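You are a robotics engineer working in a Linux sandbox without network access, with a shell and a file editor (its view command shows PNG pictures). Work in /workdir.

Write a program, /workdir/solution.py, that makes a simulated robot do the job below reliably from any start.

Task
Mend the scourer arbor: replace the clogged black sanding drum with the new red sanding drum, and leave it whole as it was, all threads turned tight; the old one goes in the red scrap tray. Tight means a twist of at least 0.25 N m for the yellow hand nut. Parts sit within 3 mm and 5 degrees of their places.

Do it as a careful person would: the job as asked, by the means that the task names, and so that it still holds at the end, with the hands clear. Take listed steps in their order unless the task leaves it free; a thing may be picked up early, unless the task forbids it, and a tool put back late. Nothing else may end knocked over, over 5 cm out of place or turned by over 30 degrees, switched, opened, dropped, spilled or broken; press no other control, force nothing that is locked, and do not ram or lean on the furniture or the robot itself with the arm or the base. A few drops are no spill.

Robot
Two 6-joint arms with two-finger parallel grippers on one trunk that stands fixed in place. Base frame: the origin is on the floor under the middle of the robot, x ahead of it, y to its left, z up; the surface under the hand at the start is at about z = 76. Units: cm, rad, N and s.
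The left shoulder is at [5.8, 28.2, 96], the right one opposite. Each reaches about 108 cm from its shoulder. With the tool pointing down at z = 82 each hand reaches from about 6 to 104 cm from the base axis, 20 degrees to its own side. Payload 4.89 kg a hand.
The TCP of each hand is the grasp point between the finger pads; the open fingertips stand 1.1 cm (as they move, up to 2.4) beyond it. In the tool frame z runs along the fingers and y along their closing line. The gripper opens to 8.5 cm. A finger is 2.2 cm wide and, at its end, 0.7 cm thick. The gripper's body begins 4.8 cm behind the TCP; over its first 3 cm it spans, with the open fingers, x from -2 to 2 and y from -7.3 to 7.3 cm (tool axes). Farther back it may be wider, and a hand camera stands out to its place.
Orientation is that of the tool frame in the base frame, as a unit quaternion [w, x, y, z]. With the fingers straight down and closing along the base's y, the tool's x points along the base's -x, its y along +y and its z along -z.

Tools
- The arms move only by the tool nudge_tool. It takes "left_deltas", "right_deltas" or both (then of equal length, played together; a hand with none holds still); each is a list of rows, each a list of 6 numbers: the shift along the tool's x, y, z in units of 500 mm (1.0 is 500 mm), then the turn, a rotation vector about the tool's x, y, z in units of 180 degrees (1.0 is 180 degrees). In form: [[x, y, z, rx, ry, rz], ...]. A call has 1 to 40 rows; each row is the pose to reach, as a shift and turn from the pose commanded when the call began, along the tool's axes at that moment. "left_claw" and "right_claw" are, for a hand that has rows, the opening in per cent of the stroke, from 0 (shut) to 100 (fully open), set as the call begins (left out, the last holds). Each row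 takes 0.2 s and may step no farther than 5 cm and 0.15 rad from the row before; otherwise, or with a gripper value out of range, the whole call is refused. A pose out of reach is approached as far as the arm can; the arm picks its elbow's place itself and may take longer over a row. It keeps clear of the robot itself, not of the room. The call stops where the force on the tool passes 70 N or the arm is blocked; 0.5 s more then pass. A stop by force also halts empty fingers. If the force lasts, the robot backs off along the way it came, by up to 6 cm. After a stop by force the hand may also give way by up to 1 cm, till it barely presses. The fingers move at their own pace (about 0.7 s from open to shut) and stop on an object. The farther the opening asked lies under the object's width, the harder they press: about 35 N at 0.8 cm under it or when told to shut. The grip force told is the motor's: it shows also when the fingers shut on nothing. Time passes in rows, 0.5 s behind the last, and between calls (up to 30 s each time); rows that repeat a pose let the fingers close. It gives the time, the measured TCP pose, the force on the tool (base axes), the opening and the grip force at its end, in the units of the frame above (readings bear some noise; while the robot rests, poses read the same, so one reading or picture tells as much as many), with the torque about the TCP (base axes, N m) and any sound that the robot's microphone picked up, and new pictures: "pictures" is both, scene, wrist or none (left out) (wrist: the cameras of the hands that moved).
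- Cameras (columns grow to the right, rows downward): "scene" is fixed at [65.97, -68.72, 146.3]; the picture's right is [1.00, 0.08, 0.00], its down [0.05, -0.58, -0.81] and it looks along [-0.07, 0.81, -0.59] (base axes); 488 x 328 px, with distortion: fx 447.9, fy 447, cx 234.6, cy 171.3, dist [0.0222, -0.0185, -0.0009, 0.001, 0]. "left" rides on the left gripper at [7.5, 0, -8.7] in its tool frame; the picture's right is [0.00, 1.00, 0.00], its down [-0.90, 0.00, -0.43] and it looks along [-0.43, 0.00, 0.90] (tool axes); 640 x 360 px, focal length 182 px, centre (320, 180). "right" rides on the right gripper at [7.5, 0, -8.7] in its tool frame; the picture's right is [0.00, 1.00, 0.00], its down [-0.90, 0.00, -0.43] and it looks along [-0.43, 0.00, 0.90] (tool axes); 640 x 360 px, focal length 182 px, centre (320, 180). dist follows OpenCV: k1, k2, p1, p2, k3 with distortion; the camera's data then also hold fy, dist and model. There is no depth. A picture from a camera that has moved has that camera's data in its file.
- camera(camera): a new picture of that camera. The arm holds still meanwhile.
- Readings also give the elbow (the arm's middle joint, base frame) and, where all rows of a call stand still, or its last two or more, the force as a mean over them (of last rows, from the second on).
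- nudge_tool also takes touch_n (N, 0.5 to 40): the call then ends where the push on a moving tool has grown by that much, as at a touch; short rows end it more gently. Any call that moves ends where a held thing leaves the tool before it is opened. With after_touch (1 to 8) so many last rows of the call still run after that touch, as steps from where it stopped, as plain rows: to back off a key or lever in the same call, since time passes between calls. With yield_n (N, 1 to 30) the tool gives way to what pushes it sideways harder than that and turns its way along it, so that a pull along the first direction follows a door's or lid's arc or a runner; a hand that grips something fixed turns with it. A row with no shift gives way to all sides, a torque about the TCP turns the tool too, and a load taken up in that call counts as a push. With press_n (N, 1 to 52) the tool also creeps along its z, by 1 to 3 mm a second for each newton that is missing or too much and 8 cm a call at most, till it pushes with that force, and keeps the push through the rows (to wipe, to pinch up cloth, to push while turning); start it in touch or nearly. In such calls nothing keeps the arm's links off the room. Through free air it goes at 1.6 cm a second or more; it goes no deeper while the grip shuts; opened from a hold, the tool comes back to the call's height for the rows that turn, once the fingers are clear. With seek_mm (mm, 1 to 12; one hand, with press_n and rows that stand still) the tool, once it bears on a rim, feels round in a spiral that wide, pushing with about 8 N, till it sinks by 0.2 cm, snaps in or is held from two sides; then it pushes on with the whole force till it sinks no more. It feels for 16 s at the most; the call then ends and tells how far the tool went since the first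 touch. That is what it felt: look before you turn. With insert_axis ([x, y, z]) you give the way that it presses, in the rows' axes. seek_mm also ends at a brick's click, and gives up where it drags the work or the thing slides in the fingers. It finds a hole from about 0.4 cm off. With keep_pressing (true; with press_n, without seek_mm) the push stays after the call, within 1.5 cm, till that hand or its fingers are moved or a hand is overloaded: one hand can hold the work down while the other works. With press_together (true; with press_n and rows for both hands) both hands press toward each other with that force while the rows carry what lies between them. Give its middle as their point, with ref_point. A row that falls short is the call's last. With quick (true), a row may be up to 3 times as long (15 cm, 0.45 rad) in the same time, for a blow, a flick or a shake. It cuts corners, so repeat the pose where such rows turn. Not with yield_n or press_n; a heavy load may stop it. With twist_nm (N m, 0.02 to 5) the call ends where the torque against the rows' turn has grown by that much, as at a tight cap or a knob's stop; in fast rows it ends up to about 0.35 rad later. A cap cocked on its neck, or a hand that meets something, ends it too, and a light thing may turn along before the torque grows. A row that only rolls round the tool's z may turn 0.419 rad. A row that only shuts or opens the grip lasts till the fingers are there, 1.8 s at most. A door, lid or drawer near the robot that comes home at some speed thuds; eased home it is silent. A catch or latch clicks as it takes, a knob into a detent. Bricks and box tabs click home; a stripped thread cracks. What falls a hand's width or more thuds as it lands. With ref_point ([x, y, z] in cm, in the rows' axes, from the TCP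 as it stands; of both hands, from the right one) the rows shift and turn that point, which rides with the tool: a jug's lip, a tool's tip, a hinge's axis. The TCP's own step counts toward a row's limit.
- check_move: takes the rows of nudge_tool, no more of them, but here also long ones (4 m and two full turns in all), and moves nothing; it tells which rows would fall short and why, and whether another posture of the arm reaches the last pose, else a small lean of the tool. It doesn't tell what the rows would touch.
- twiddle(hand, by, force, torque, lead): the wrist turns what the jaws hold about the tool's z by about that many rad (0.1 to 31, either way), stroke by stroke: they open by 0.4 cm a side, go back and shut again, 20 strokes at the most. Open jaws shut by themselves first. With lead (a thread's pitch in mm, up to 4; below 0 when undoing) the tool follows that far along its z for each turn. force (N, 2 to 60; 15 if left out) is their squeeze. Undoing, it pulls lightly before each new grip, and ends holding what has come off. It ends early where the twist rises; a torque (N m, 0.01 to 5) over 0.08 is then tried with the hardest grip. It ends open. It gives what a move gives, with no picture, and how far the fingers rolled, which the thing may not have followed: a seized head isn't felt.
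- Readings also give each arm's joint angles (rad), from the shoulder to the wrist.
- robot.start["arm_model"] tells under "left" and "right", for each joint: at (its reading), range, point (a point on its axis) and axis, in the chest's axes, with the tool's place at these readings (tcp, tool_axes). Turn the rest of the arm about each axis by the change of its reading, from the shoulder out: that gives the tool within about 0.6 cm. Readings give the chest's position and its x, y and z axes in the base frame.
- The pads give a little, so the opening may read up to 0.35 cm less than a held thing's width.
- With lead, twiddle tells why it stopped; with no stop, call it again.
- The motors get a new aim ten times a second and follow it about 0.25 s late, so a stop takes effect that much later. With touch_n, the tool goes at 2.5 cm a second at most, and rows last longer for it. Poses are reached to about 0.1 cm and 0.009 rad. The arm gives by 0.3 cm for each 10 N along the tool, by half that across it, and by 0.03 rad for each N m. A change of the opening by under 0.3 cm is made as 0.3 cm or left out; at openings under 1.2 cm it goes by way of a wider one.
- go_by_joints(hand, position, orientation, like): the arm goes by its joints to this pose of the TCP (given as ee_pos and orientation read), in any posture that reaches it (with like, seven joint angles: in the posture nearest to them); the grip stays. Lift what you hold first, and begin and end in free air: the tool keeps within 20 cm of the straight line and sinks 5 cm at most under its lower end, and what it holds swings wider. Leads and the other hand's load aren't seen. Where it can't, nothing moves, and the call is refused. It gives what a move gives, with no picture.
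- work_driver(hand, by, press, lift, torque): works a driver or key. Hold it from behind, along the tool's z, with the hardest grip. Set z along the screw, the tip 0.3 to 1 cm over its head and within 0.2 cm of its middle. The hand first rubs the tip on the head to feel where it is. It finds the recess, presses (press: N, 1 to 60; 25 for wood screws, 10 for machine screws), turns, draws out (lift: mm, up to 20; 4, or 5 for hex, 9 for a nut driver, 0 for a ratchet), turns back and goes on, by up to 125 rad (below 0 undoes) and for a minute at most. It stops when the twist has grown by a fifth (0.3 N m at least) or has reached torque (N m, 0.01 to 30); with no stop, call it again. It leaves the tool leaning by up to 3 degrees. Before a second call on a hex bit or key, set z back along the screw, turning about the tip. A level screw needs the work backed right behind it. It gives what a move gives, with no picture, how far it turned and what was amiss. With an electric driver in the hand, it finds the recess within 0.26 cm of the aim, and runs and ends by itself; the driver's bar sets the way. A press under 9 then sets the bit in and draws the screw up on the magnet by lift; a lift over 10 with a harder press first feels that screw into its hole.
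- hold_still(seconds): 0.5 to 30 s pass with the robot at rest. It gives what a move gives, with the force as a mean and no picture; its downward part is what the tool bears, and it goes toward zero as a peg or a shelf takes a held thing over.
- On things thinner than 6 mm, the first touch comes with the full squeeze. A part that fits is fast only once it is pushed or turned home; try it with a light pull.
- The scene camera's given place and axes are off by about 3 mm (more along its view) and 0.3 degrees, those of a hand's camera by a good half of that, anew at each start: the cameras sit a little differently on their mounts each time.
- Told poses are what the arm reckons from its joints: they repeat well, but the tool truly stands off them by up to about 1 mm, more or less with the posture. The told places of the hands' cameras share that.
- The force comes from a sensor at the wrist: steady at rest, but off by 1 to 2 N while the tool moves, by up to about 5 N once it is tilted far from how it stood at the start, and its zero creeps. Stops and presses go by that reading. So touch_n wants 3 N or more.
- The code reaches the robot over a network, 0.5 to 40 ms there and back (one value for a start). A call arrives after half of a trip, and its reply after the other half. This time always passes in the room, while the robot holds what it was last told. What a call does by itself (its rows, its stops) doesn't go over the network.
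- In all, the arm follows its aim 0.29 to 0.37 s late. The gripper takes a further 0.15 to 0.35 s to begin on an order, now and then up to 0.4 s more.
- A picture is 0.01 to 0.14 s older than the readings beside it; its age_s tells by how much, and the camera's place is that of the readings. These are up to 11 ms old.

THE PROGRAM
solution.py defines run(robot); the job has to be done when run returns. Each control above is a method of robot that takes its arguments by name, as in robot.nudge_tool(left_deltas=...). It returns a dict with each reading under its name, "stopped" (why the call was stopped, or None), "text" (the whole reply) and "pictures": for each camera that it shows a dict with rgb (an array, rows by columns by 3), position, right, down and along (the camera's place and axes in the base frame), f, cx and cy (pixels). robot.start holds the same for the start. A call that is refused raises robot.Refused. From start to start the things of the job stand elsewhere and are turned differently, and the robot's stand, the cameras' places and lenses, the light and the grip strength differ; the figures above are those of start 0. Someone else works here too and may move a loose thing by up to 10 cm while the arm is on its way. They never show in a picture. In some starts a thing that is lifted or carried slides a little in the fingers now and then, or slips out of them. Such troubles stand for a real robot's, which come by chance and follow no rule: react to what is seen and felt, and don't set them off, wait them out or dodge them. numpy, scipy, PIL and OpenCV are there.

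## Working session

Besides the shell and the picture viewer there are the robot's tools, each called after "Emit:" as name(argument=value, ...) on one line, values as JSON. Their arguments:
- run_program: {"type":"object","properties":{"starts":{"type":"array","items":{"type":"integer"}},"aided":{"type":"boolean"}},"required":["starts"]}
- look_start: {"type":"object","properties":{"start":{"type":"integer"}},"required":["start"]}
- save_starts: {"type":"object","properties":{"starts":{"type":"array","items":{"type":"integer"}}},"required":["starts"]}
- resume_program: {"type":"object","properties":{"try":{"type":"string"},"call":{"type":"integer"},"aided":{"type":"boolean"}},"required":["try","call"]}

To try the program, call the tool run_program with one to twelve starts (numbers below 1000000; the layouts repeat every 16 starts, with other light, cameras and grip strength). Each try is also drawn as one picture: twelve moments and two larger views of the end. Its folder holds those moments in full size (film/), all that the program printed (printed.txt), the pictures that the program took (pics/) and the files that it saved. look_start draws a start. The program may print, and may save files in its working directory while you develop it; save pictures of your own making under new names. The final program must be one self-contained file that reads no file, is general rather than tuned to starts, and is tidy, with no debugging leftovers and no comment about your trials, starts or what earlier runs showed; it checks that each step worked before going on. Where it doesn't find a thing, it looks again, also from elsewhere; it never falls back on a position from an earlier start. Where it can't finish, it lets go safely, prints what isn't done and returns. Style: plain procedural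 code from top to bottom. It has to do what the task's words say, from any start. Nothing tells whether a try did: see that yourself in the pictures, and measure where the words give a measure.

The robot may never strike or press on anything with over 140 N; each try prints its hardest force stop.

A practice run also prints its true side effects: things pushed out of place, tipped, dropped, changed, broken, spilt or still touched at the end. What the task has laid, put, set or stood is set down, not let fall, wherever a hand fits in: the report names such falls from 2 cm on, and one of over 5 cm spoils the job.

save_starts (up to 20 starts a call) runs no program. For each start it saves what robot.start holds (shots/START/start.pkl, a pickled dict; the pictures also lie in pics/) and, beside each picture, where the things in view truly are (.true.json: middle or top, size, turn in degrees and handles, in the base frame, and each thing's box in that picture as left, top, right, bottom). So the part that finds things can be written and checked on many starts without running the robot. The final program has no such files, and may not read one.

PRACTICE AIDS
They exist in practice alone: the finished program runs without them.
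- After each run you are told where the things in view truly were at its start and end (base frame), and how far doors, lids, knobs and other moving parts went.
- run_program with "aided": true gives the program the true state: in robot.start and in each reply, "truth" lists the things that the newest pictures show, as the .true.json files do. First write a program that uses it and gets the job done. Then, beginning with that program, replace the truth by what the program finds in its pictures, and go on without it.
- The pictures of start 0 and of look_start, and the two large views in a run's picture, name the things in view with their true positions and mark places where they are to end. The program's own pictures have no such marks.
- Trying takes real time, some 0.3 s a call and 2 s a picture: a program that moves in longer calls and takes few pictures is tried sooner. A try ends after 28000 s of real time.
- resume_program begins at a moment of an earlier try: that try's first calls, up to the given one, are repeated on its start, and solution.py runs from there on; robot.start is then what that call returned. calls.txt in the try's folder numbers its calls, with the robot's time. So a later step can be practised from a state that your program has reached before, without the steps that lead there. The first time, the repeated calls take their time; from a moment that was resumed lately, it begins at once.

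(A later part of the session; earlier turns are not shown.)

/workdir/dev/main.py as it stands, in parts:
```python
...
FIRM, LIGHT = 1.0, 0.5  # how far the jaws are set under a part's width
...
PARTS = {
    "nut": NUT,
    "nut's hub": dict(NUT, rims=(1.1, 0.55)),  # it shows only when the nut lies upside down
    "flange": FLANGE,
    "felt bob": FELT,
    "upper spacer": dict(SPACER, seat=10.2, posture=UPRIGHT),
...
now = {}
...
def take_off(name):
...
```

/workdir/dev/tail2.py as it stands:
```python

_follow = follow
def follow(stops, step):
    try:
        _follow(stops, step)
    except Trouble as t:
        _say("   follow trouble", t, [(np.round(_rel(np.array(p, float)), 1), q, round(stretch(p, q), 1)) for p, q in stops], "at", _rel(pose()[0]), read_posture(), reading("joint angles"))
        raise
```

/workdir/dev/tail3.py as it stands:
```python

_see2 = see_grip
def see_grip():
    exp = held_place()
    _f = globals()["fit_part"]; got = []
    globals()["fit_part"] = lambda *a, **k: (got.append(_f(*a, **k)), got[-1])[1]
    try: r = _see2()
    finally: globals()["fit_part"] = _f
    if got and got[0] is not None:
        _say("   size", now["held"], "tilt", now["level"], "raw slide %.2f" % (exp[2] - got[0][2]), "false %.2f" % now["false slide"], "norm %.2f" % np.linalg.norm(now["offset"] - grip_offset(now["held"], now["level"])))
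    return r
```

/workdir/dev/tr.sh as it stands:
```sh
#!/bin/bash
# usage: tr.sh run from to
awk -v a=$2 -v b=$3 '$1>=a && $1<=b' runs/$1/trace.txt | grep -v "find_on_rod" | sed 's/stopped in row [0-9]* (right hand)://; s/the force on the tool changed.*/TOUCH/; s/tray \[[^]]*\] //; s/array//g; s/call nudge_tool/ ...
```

```bash
cd /workdir && cp dev/main.py solution.py; for s in 122 129 126 113; do echo "== $s"; f=runs/039_start$s/trace.txt; grep " arbor \[" $f | cut -c1-90; grep "survey new drum rod \[" $f | cut -c1-50; echo -n "gather grips: "; awk '/== gather/{g=1;n=$4" "$5} /== (set_down|let_go)/{g=0} g&&/right_claw/{for(i=1;i<=NF;i++) if($i=="w"&&$(i+1)<5.7) printf "%s w %s g %s; ",n,$(i+1),$(i+3)}' $f; echo; awk '/== /{a=$3" "$4" "$5} /left the tool/{for(i=1;i<=NF;i++) if($i=="w") print "  left:",$1,a,"w",$(i+1),"g",$(i+3)}' $f; done; dev/tr.sh 039_start126 440 560 170 | grep  "survey\|==\|TOUCH\|left the\|claw" | cut -c1-150
```

```text
== 122
    44 arbor [65.91 -1.1  75.92] mount [-0.08  0.04 -0.26 -0.02 -0.08  0.07] {(-90.0, 45.0
   606 survey new drum rod [0.   0.   3.95] tray [
gather grips: (new drum) w 5.01 g 23.2; (blue drum) w 4.47 g 21.7; (felt bob) w 5.07 g 24.9; 
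  left: 408 set_down ([-14. 1. w 4.53 g 0.1
  left: 557 pick (new drum w 5.43 g 2.5
  left: 704 pick (blue drum w 4.83 g 13.0
  left: 845 pick (felt bob w 5.52 g 0.6
== 129
    47 arbor [75.97  4.08 75.97] mount [-0.06  0.08 -0.15 -0.06 -0.11  0.04] {(-90.0, 45.0
   708 survey new drum rod [0.   0.   3.75] tray [
gather grips: (new drum) w 5.07 g 24.2; (new drum) w 5.07 g 24.5; (felt bob) w 5.04 g 22.1; 
  left: 336 grip_on_rod (felt bob) w 6.03 g 0.5
== 126
    45 arbor [45.95 -0.97 75.97] mount [-0.02 -0.   -0.11 -0.06 -0.11 -0.06] {(-90.0, 45.0
   685 survey new drum rod [0.   0.   3.75] tray [
gather grips: (old drum) w 4.65 g 0.1; (old drum) w 4.65 g 0.1; (old drum) w 5.07 g 20.5; (new drum) w 5.12 g 21.6; (lower spacer) w 5.6 g 0.1; (lower spacer) w 3.19 g 29.9; (blue drum) w 4.56 g 21.3; (blue drum) w 4.51 g 20.5; (felt bob) w 5.12 g 21.9; (felt bob) w 5.07 g 20.9; 
  left: 329 grip_on_rod (felt bob) w 5.99 g 1.0
  left: 823 set_down ([ -1. w 4.0 g 0.1
  left: 1022 aim_at_rod (felt bob) w 5.04 g 0.1
== 113
    48 arbor [75.97  4.04 75.9 ] mount [ 0.1   0.14  0.16  0.11 -0.14 -0.03] {(-90.0, 45.0
   625 survey new drum rod [0.  0.  3.5] tray [-10
gather grips: (new drum) w 5.13 g 19.1; (felt bob) w 5.04 g 16.8; 
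  left: 344 set_down ([-12. -9. w 5.13 g 0.1
  left: 556 set_down ([ 6. w 4.55 g 0.0
  left: 893 thread_on (felt bob) w 5.2 g 3.5
 449 ['right_claw'] [ 0.05 -0.86 9.23] F [2.76, -1.15, -0.31] Tz 0.06 w 3.19 g 30.1 
 449 == lift_off_rod ()
 454 == set_down ([ -8. -22. 0.] (-90.00 45.00) 1.60 0.90)
 464 ['touch_n'] [ -8.03 -22.86 2.64] F [1.3, -1.4, -0.1] Tz 0.14 w 3.19 g 29.9 TOUCH
 466 ['right_claw'] [ -8.03 -22.86 2.64] F [1.19, -1.46, -0.25] Tz 0.17 w 4.76 g 0.1 
 474 ['right_claw'] [ -3.99 -10.06 32.06] F [0.11, 0.67, -0.18] Tz 0.01 w 8.51 g 0.0 
 474 survey lower spacer rod None {'new drum': (-1.9, -15.9), 'nut': (-10.0, -10.9), 'flange': (-11.1, 10.0), 'felt bob': (2.9, 13.0), 'upper spacer':
 475 survey old drum rod [0. 0. 3.7] {'new drum': (-1.9, -15.9), 'nut': (-10.0, -10.9), 'flange': (-11.1, 10.0), 'felt bob': (2.9, 13.0), 'upper space
 475 == take_off (old drum)
 475 == grip_on_rod (old drum)
 481 ['right_claw'] [-0.08 -0.59 20.65] F [0.9, -0.83, -0.14] Tz 0.12 w 7.64 g 0.1 
 491 ['right_claw'] [ 0.03 -0.66 6.11] F [3.04, -1.31, 0.3] Tz 0.11 w 5.57 g 28.5 
 491 == lift_off_rod ()
 498 == scrap ()
 501 == set_down ([ 6. -21. 0.] (-90.00 45.00) 1.60 0.90)
 511 ['touch_n'] [ 5.91 -21.73 2.52] F [0.9, 0.0, -0.4] Tz 0.12 w 5.57 g 28.4 TOUCH
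 513 ['right_claw'] [ 5.91 -21.73 2.52] F [0.82, -0.17, -0.32] Tz 0.11 w 7.25 g 0.0 
 522 ['right_claw'] [-3.92 -9.95 31.97] F [0.65, 0.23, 0.09] Tz 0.0 w 8.51 g 0.0 
 522 survey old drum rod None {'new drum': (-1.9, -15.9), 'nut': (-10.0, -10.9), 'flange': (-11.1, 10.0), 'felt bob': (2.9, 13.0), 'upper spacer': (-1
 522 == take_off (old drum)
 522 == gather (old drum)
 530 ['right_claw'] [ 5.85 -21.04 7.84] F [0.35, 0.22, 0.54] Tz 0.01 w 8.04 g 0.1 
 536 ['touch_n'] [ 5.94 -21.05 1.34] F [-0.5, 0.4, 0.2] Tz 0.03 w 8.04 g 0.1 TOUCH
 540 ['right_claw'] [ 5.93 -21.06 2.22] F [0.27, 0.54, 0.3] Tz 0.01 w 4.65 g 0.1 
 542 ['right_claw'] [ 5.93 -21.06 2.22] F [0.28, 0.54, 0.37] Tz 0.0 w 4.65 g 0.1 
 543 ['right_claw'] [ 5.92 -21.06 2.21] F [0.32, 0.57, 0.26] Tz 0.01 w 7.11 g 0.0 
 543 == let_go ()
 553 ['right_claw'] [-4.06 -9.96 31.97] F [0.57, 1.21, -0.11] Tz 0.01 w 8.51 g 0.0 
 553 survey old drum rod None {'new drum': (-1.9, -15.9), 'nut': (-10.0, -10.9), 'flange': (-11.1, 10.0), 'felt bob': (2.9, 13.0), 'upper spacer': (-1
 553 == take_off (old drum)
 553 == gather (old drum)
```

```bash
cd /workdir && dev/tr.sh 039_start126 800 880 190 | grep -v "fit_part\|look" ; echo; python3 - <<'E'
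import glob,re,collections
# slips per carry, by kind of grip, over all traced tries
n=collections.Counter(); k=collections.Counter()
for f in sorted(glob.glob('runs/*/trace.txt')):
    if int(f[5:8])<21: continue
    part=None
    for l in open(f):
        m=re.search(r'== (take_off|put_on) \((.+?)\)',l)
        if m: part=m[2]
        if '== set_down' in l or '== aim_at_rod' in l: n[part]+=1; act=1
        elif '== ' in l: act=0
        m=re.search(r' g ([\d.]+) the held thing left',l)
        if m and 'claw' not in l and part and act: k[part]+=1
print({p:f'{k[p]}/{n[p]}' for p in n})
E
```

```text
 802 find_askew (view blue drum) -> (([ 6. -11. 0.] None))
 806 ['right_claw'] [ 6.03 -11.08 7.92] F [-0.53, 0.41, 0.53] Tz 0.05 w 7.39 g 0.0 
 813 ['touch_n'] [ 6.08 -11.1 1.55] F [0.6, 0.5, 0.7] Tz 0.03 w 7.39 g 0.4 TOUCH
 813 feel_down (6.00 0.25 4) -> True
 817 ['right_claw'] [ 6.07 -11.09 2.41] F [0.19, 0.5, 1.07] Tz -0.01 w 4.56 g 21.3 
 821 parking_spot (blue drum {0.0, 45.0}) -> ([ -1. -15. 0.] -105.00)
 821 == set_down ([ -1. -15. 0.] (-105.00 0.00) 1.60 0.90)
 823 [] [ -0.98 -15.11 9.96] F [-0.2, 0.1, 0.6] Tz 0.03 w 4.0 g 0.1 the held thing left the tool; the commanded pose is now the measured one 
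 825 follow trouble it slipped out of the fingers [(([ 6. , -11.1, 11. ]), [np.float64(-105.2053038841904), np.float64(-0.06963475446752025)], np.float64(0.0)), (([ -1. , -15.1, 11. ]), [np.
 825 == let_go ()
 835 ['right_claw'] [ -4.03 -10.02 31.98] F [0.31, 0.52, -0.07] Tz 0.03 w 8.51 g 0.1 
 835 survey blue drum rod None {'nut': (-10.0, -10.9), 'flange': (-11.1, 10.0), 'felt bob': (2.9, 13.0), 'upper spacer': (-14.0, -1.9), 'old drum': (-10.0, 25.4), 'blue drum': (5.8, -11.7)} 
 835 == put_on (blue drum)
 835 == take_off (blue drum)
 835 == gather (blue drum)
 838 find_askew (view blue drum) -> (([ 6.25 -11.65 0. ] None))
 844 ['right_claw'] [ 6.31 -11.61 7.9 ] F [-0.08, -0.03, 0.5] Tz 0.04 w 7.45 g 0.1 
 851 ['touch_n'] [ 6.33 -11.63 1.55] F [-0.5, 0.9, 1.5] Tz 0.03 w 7.45 g 0.8 TOUCH
 851 feel_down (6.00 0.25 4) -> True
 855 ['right_claw'] [ 6.34 -11.65 2.44] F [0.18, 0.25, 1.6] Tz 0.02 w 4.51 g 20.5 
 858 parking_spot (blue drum {0.0, 45.0}) -> ([ -2. -21. 0.] -90.00)
 858 == set_down ([ -2. -21. 0.] (-90.00 0.00) 1.60 0.90)
 862 grip True off-nominal [-0.06 0.17 -0.08] at [ -2.06 -20.89 4.48] 
 862 size blue drum tilt 0.0 raw slide 0.72 false 0.00 norm 0.19
 865 feel_down (3.68 0.40) -> False
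 867 ['touch_n'] [ -1.97 -21.02 2.44] F [0.8, 0.6, 1.1] Tz 0.03 w 4.51 g 21.4 TOUCH
 867 feel_down (2.50) -> True
 870 ['right_claw'] [ -1.97 -21.02 2.44] F [0.6, 0.7, 0.4] Tz 0.03 w 6.61 g 0.0 
 877 ['right_claw'] [ -3.98 -10.05 32.05] F [0.23, 0.26, -0.4] Tz 0.01 w 8.48 g 0.1 
 877 survey blue drum rod None {'nut': (-10.0, -10.9), 'flange': (-11.1, 10.0), 'felt bob': (2.9, 13.0), 'upper spacer': (-14.0, -1.9), 'old drum': (-10.0, 25.4), 'blue drum': (-2.0, -20.5)}
 877 == put_on (blue drum)
 877 == hover_over (blue drum (-90.00 45.00))

{'nut': '0/120', 'flange': '0/125', 'felt bob': '0/131', 'upper spacer': '0/127', 'blue drum': '0/144', 'lower spacer': '0/138', 'old drum': '0/72', 'new drum': '0/102'}
```

```bash
cd /workdir && cat > dev/tail4.py <<'E'

_put_on2, _relaid = put_on, []
TRIES = 14
def put_on(name):
    if _relaid.count(name) < 4 and PARTS[name]["squeeze"] == LIGHT and now["on rod"] is None:
        _relaid.append(name)
        return take_off(name)
    return _put_on2(name)
E
cat dev/main.py dev/tail.py dev/tail2.py dev/tail3.py dev/tail4.py > solution.py && python3 -c "import ast;ast.parse(open('solution.py').read())"
```

```text
(no output)
```

Emit:
run_program(starts=[112,114,124])

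```text
start 112: the program ran to its end; ended at 1692 s after 677 calls; force stops 0; side effects: none; picture: runs/040_start112/film.png
truly, at the start (base frame, cm): new red sanding drum middle [57.1, -12.9, 77.5], turned 39.0 degrees; arbor spacer middle [61.0, -1.0, 83.2], turned -90.0 degrees; blue sanding drum middle [61.0, -1.0, 85.0], turned -90.0 degrees; felt bob middle [61.0, -1.0, 88.4], turned -90.0 degrees; arbor flange middle [61.0, -1.0, 89.9], turned -90.0 degrees; yellow hand nut middle [61.0, -1.0, 91.3], turned -90.0 degrees; clogged black sanding drum middle [61.0, -1.0, 81.1], turned -90.0 degrees; red scrap tray top [51.0, 24.0, 76.4], turned -90.0 degrees; red scrap tray middle [51.0, 24.0, 77.5], turned -90.0 degrees; low carton front flap middle [81.2, -26.0, 81.9], turned to -60.0 degrees (shut 0.0, open 150.0)
truly, at the end (base frame, cm): new red sanding drum middle [61.0, -1.0, 81.1], turned -21.0 degrees; arbor spacer middle [61.0, -1.0, 83.2], turned -93.0 degrees; blue sanding drum middle [61.0, -1.0, 85.0], turned -164.0 degrees; felt bob middle [61.0, -1.0, 88.4], turned -89.0 degrees; arbor flange middle [61.0, -1.0, 89.9], turned -89.0 degrees; yellow hand nut middle [61.0, -1.0, 91.3], turned -47.0 degrees; clogged black sanding drum middle [51.2, 24.4, 77.9], turned -93.0 degrees; red scrap tray top [51.0, 24.0, 76.4], turned -90.0 degrees; low carton left flap middle [91.5, -11.5, 91.4], turned to 110.0 degrees (shut 0.0, open 150.0); low carton front flap middle [81.2, -26.0, 81.9], turned to -60.0 degrees (shut 0.0, open 150.0)
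truly, parts that move: low carton front flap turns from 0 (shut) to 150 (open) degrees: -60 at the start, -60 to -60 on the way, -60 at the end; low carton left flap turns from 0 (shut) to 150 (open) degrees: 110 at the start, 110 to 110 on the way, 110 at the end; low carton right flap turns from 0 (shut) to 150 (open) degrees: 176 at the start, 176 to 176 on the way, 176 at the end; low carton back flap turns from 0 (shut) to 150 (open) degrees: 125 at the start, 125 to 125 on the way, 125 at the end
The felt bob: it binds on the rod. Looking again.
The felt bob: the arm was stopped on its way. Looking again.
The nut: it is not where it was seen. Looking again.
Done: the arbor is whole, its nut bears 0.41 N m, and the old drum is in the tray.

start 114: the program ran to its end; ended at 1501 s after 567 calls; force stops 0; side effects: none; picture: runs/040_start114/film.png
truly, at the start (base frame, cm): new red sanding drum middle [72.1, -14.5, 77.5], turned -123.0 degrees; arbor spacer middle [66.0, -1.0, 83.2], turned -90.0 degrees; blue sanding drum middle [66.0, -1.0, 85.0], turned -90.0 degrees; felt bob middle [66.0, -1.0, 88.4], turned -90.0 degrees; arbor flange middle [66.0, -1.0, 89.9], turned -90.0 degrees; yellow hand nut middle [66.0, -1.0, 91.3], turned -90.0 degrees; clogged black sanding drum middle [66.0, -1.0, 81.1], turned -90.0 degrees; red scrap tray top [56.0, 24.0, 76.4], turned -90.0 degrees; red scrap tray middle [56.0, 24.0, 77.5], turned -90.0 degrees
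truly, at the end (base frame, cm): new red sanding drum middle [66.0, -1.0, 81.1], turned -153.0 degrees; arbor spacer middle [66.0, -1.0, 83.2], turned -92.0 degrees; blue sanding drum middle [66.0, -1.0, 85.0], turned -90.0 degrees; felt bob middle [66.0, -1.1, 88.4], turned -90.0 degrees; arbor flange middle [66.0, -1.0, 89.9], turned -90.0 degrees; yellow hand nut middle [66.0, -1.0, 91.3], turned -62.0 degrees; clogged black sanding drum middle [56.1, 24.5, 77.9], turned -91.0 degrees; red scrap tray top [56.0, 24.0, 76.4], turned -90.0 degrees; low carton left flap middle [96.5, -11.5, 91.4], turned to 110.0 degrees (shut 0.0, open 150.0); low carton front flap middle [86.2, -26.0, 81.9], turned to -60.0 degrees (shut 0.0, open 150.0)
truly, parts that move: low carton front flap turns from 0 (shut) to 150 (open) degrees: -60 at the start, -60 to -60 on the way, -60 at the end; low carton left flap turns from 0 (shut) to 150 (open) degrees: 110 at the start, 110 to 110 on the way, 110 at the end; low carton right flap turns from 0 (shut) to 150 (open) degrees: 176 at the start, 176 to 176 on the way, 176 at the end; low carton back flap turns from 0 (shut) to 150 (open) degrees: 125 at the start, 125 to 125 on the way, 125 at the end
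Done: the arbor is whole, its nut bears 0.35 N m, and the old drum is in the tray.

start 124: the program ran to its end; ended at 1507 s after 574 calls; force stops 0; side effects: none; picture: runs/040_start124/film.png
truly, at the start (base frame, cm): new red sanding drum middle [65.8, -25.3, 77.5], turned 100.0 degrees; arbor spacer middle [71.0, 4.0, 83.2], turned -90.0 degrees; blue sanding drum middle [71.0, 4.0, 85.0], turned -90.0 degrees; felt bob middle [71.0, 4.0, 88.4], turned -90.0 degrees; arbor flange middle [71.0, 4.0, 89.9], turned -90.0 degrees; yellow hand nut middle [71.0, 4.0, 91.3], turned -90.0 degrees; clogged black sanding drum middle [71.0, 4.0, 81.1], turned -90.0 degrees; red scrap tray top [61.0, 29.0, 76.4], turned -90.0 degrees; red scrap tray middle [61.0, 29.0, 77.5], turned -90.0 degrees
truly, at the end (base frame, cm): new red sanding drum middle [71.0, 4.0, 81.1], turned 87.0 degrees; arbor spacer middle [71.0, 4.0, 83.2], turned -91.0 degrees; blue sanding drum middle [71.0, 4.0, 85.0], turned -91.0 degrees; felt bob middle [71.0, 4.0, 88.4], turned -93.0 degrees; arbor flange middle [71.0, 4.0, 89.9], turned -90.0 degrees; yellow hand nut middle [71.0, 4.0, 91.3], turned -60.0 degrees; clogged black sanding drum middle [61.1, 29.3, 77.9], turned -90.0 degrees; red scrap tray top [61.0, 29.0, 76.4], turned -90.0 degrees; low carton left flap middle [101.5, -6.5, 91.4], turned to 110.0 degrees (shut 0.0, open 150.0); low carton front flap middle [91.2, -21.0, 81.9], turned to -60.0 degrees (shut 0.0, open 150.0)
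truly, parts that move: low carton front flap turns from 0 (shut) to 150 (open) degrees: -60 at the start, -60 to -60 on the way, -60 at the end; low carton left flap turns from 0 (shut) to 150 (open) degrees: 110 at the start, 110 to 110 on the way, 110 at the end; low carton right flap turns from 0 (shut) to 150 (open) degrees: 176 at the start, 176 to 176 on the way, 176 at the end; low carton back flap turns from 0 (shut) to 150 (open) degrees: 125 at the start, 125 to 125 on the way, 125 at the end
Done: the arbor is whole, its nut bears 0.41 N m, and the old drum is in the tray.
```

```bash
cd /workdir && cp dev/main.py solution.py; for s in 112 114 124; do f=runs/040_start$s/trace.txt; echo "$s gathers: $(grep -c '== gather' $f)"; awk '/== /{a=$3" "$4" "$5} /left the tool/{for(i=1;i<=NF;i++) if($i=="w") print "  left:",$1,a,"w",$(i+1),"g",$(i+3)}' $f; done; grep -n "== let_go" runs/040_start112/trace.txt; t=$(grep "== let_go" runs/040_start112/trace.txt | head -1 | awk '{print $1}'); dev/tr.sh 040_start112 $((t-22)) $((t+75)) 200 | grep -v "fit_part\|look\|size"
```

```text
112 gathers: 13
  left: 327 grip_on_rod (felt bob) w 5.42 g 12.6
  left: 694 pick (new drum w 5.42 g 0.2
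  left: 1249 pick (felt bob w 5.23 g 13.2
114 gathers: 12
124 gathers: 12
96:   330 == let_go ()
647:  1251 == let_go ()
772:  1401 == let_go ()
 313 ['right_claw'] [ -4.1 -10.02 32.05] F [-0.28, -0.16, -0.56] Tz 0.0 w 8.5 g 0.0 
 313 survey flange rod None {'new drum': (-4.0, -11.7), 'nut': (4.1, 14.0), 'flange': (-10.6, 10.1)} 
 314 survey felt bob rod [ 0. 0. 11.6] {'new drum': (-4.0, -11.7), 'nut': (4.1, 14.0), 'flange': (-10.9, 10.1)} 
 314 == take_off (felt bob)
 314 == grip_on_rod (felt bob)
 319 ['right_claw'] [-0.03 -0.01 20.61] F [-0.23, -0.39, -0.17] Tz 0.01 w 7.6 g 0.1 
 323 feel_down (6.31 0.50 5) -> False
 325 feel_down (0.62 0.15 5) -> False
 327 ['right_claw'] [ 0. 0.04 13.69] F [0.08, -0.26, 0.64] Tz -0.01 w 5.42 g 12.6 the held thing left the tool; the commanded pose is now the measured one 
 329 == lift_off_rod ()
 330 ['touch_n'] [-0.01 0.05 13.77] F [-0.2, -0.4, 0.0] Tz 0.0 w 5.34 g 12.6 TOUCH
 330 == let_go ()
 332 == lift_off_rod ()
 336 parking_spot (felt bob {0.0}) -> ([ -2. -21. 0.] -90.00)
 336 == set_down ([ -2. -21. 0.] (-90.00 0.00) 1.60 0.90)
 340 grip True off-nominal [-0.01 0.05 -0.02] at [ -2. -20.97 4.48] 
 343 feel_down (3.68 0.40) -> False
 345 ['touch_n'] [ -1.98 -21.04 2.39] F [-0.2, -0.4, 0.1] Tz 0.02 w 5.26 g 7.7 TOUCH
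 345 feel_down (2.50) -> True
 347 ['right_claw'] [ -1.98 -21.04 2.39] F [-0.37, -0.52, 0.03] Tz 0.02 w 7.25 g 0.0 
 356 ['right_claw'] [-3.96 -9.85 31.93] F [-0.36, -0.46, -0.86] Tz -0.01 w 8.5 g 0.0 
 356 survey felt bob rod None {'new drum': (-4.0, -11.7), 'nut': (4.1, 14.0), 'flange': (-10.9, 10.1), 'felt bob': (-2.0, -21.0)} 
 357 survey upper spacer rod [0. 0. 9.9] {'new drum': (-4.0, -11.7), 'nut': (4.1, 14.0), 'flange': (-10.6, 10.1), 'felt bob': (-2.0, -21.0)} 
 357 == take_off (upper spacer)
 357 == grip_on_rod (upper spacer)
 363 ['right_claw'] [ 0.1 0.03 20.91] F [-0.42, -0.25, -0.38] Tz -0.02 w 5.23 g 0.1 
 367 feel_down (7.52 0.50 5) -> False
 369 feel_down (0.60 0.15 5) -> False
 371 ['right_claw'] [ 0.06 0.07 12.83] F [-1.52, -0.2, -0.41] Tz -0.02 w 3.2 g 36.7 
 371 == lift_off_rod ()
 375 parking_spot (upper spacer {0.0}) -> ([-13. -7. 0.] -90.00)
 375 == set_down ([-13. -7. 0.] (-90.00 0.00) 1.60 0.90)
 379 grip True off-nominal [ 0.02 0.01 -0.04] at [-12.93 -7.04 4.43] 
 382 feel_down (3.63 0.40) -> False
 384 ['touch_n'] [-12.89 -7.03 2.61] F [-0.3, -0.6, -0.3] Tz 0.0 w 3.2 g 36.2 TOUCH
 384 feel_down (2.50) -> True
 386 ['right_claw'] [-12.89 -7.03 2.62] F [-0.09, -0.61, -0.46] Tz -0.01 w 4.8 g 0.2 
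 393 ['right_claw'] [-4.11 -9.98 31.99] F [-0.25, -0.19, -0.61] Tz 0.01 w 8.5 g 0.0 
 393 survey upper spacer rod None {'new drum': (-4.0, -11.7), 'nut': (4.1, 14.0), 'flange': (-10.9, 10.1), 'felt bob': (-2.0, -21.0), 'upper spacer': (-12.9, -7.0)} 
 395 survey blue drum rod [0. 0. 8.05] {'new drum': (-4.0, -11.7), 'nut': (4.1, 14.0), 'flange': (-10.9, 10.1), 'felt bob': (-2.0, -21.0), 'upper spacer': (-12.9, -7.0)} 
 395 == take_off (blue drum)
 395 == grip_on_rod (blue drum)
 400 ['right_claw'] [ 0.04 -0.78 20.92] F [-0.86, -0.3, 0.58] Tz -0.06 w 7.06 g 0.1 
 405 feel_down (9.94 0.50 5) -> False
```

```bash
cd /workdir && cp dev/main.py dev/main_v9.py && cp dev/main.py solution.py && grep -c "trace\|pickle\|open(" solution.py; awk 'length>120' solution.py | wc -l; python3 -m py_compile solution.py
```

```text
0
0
```

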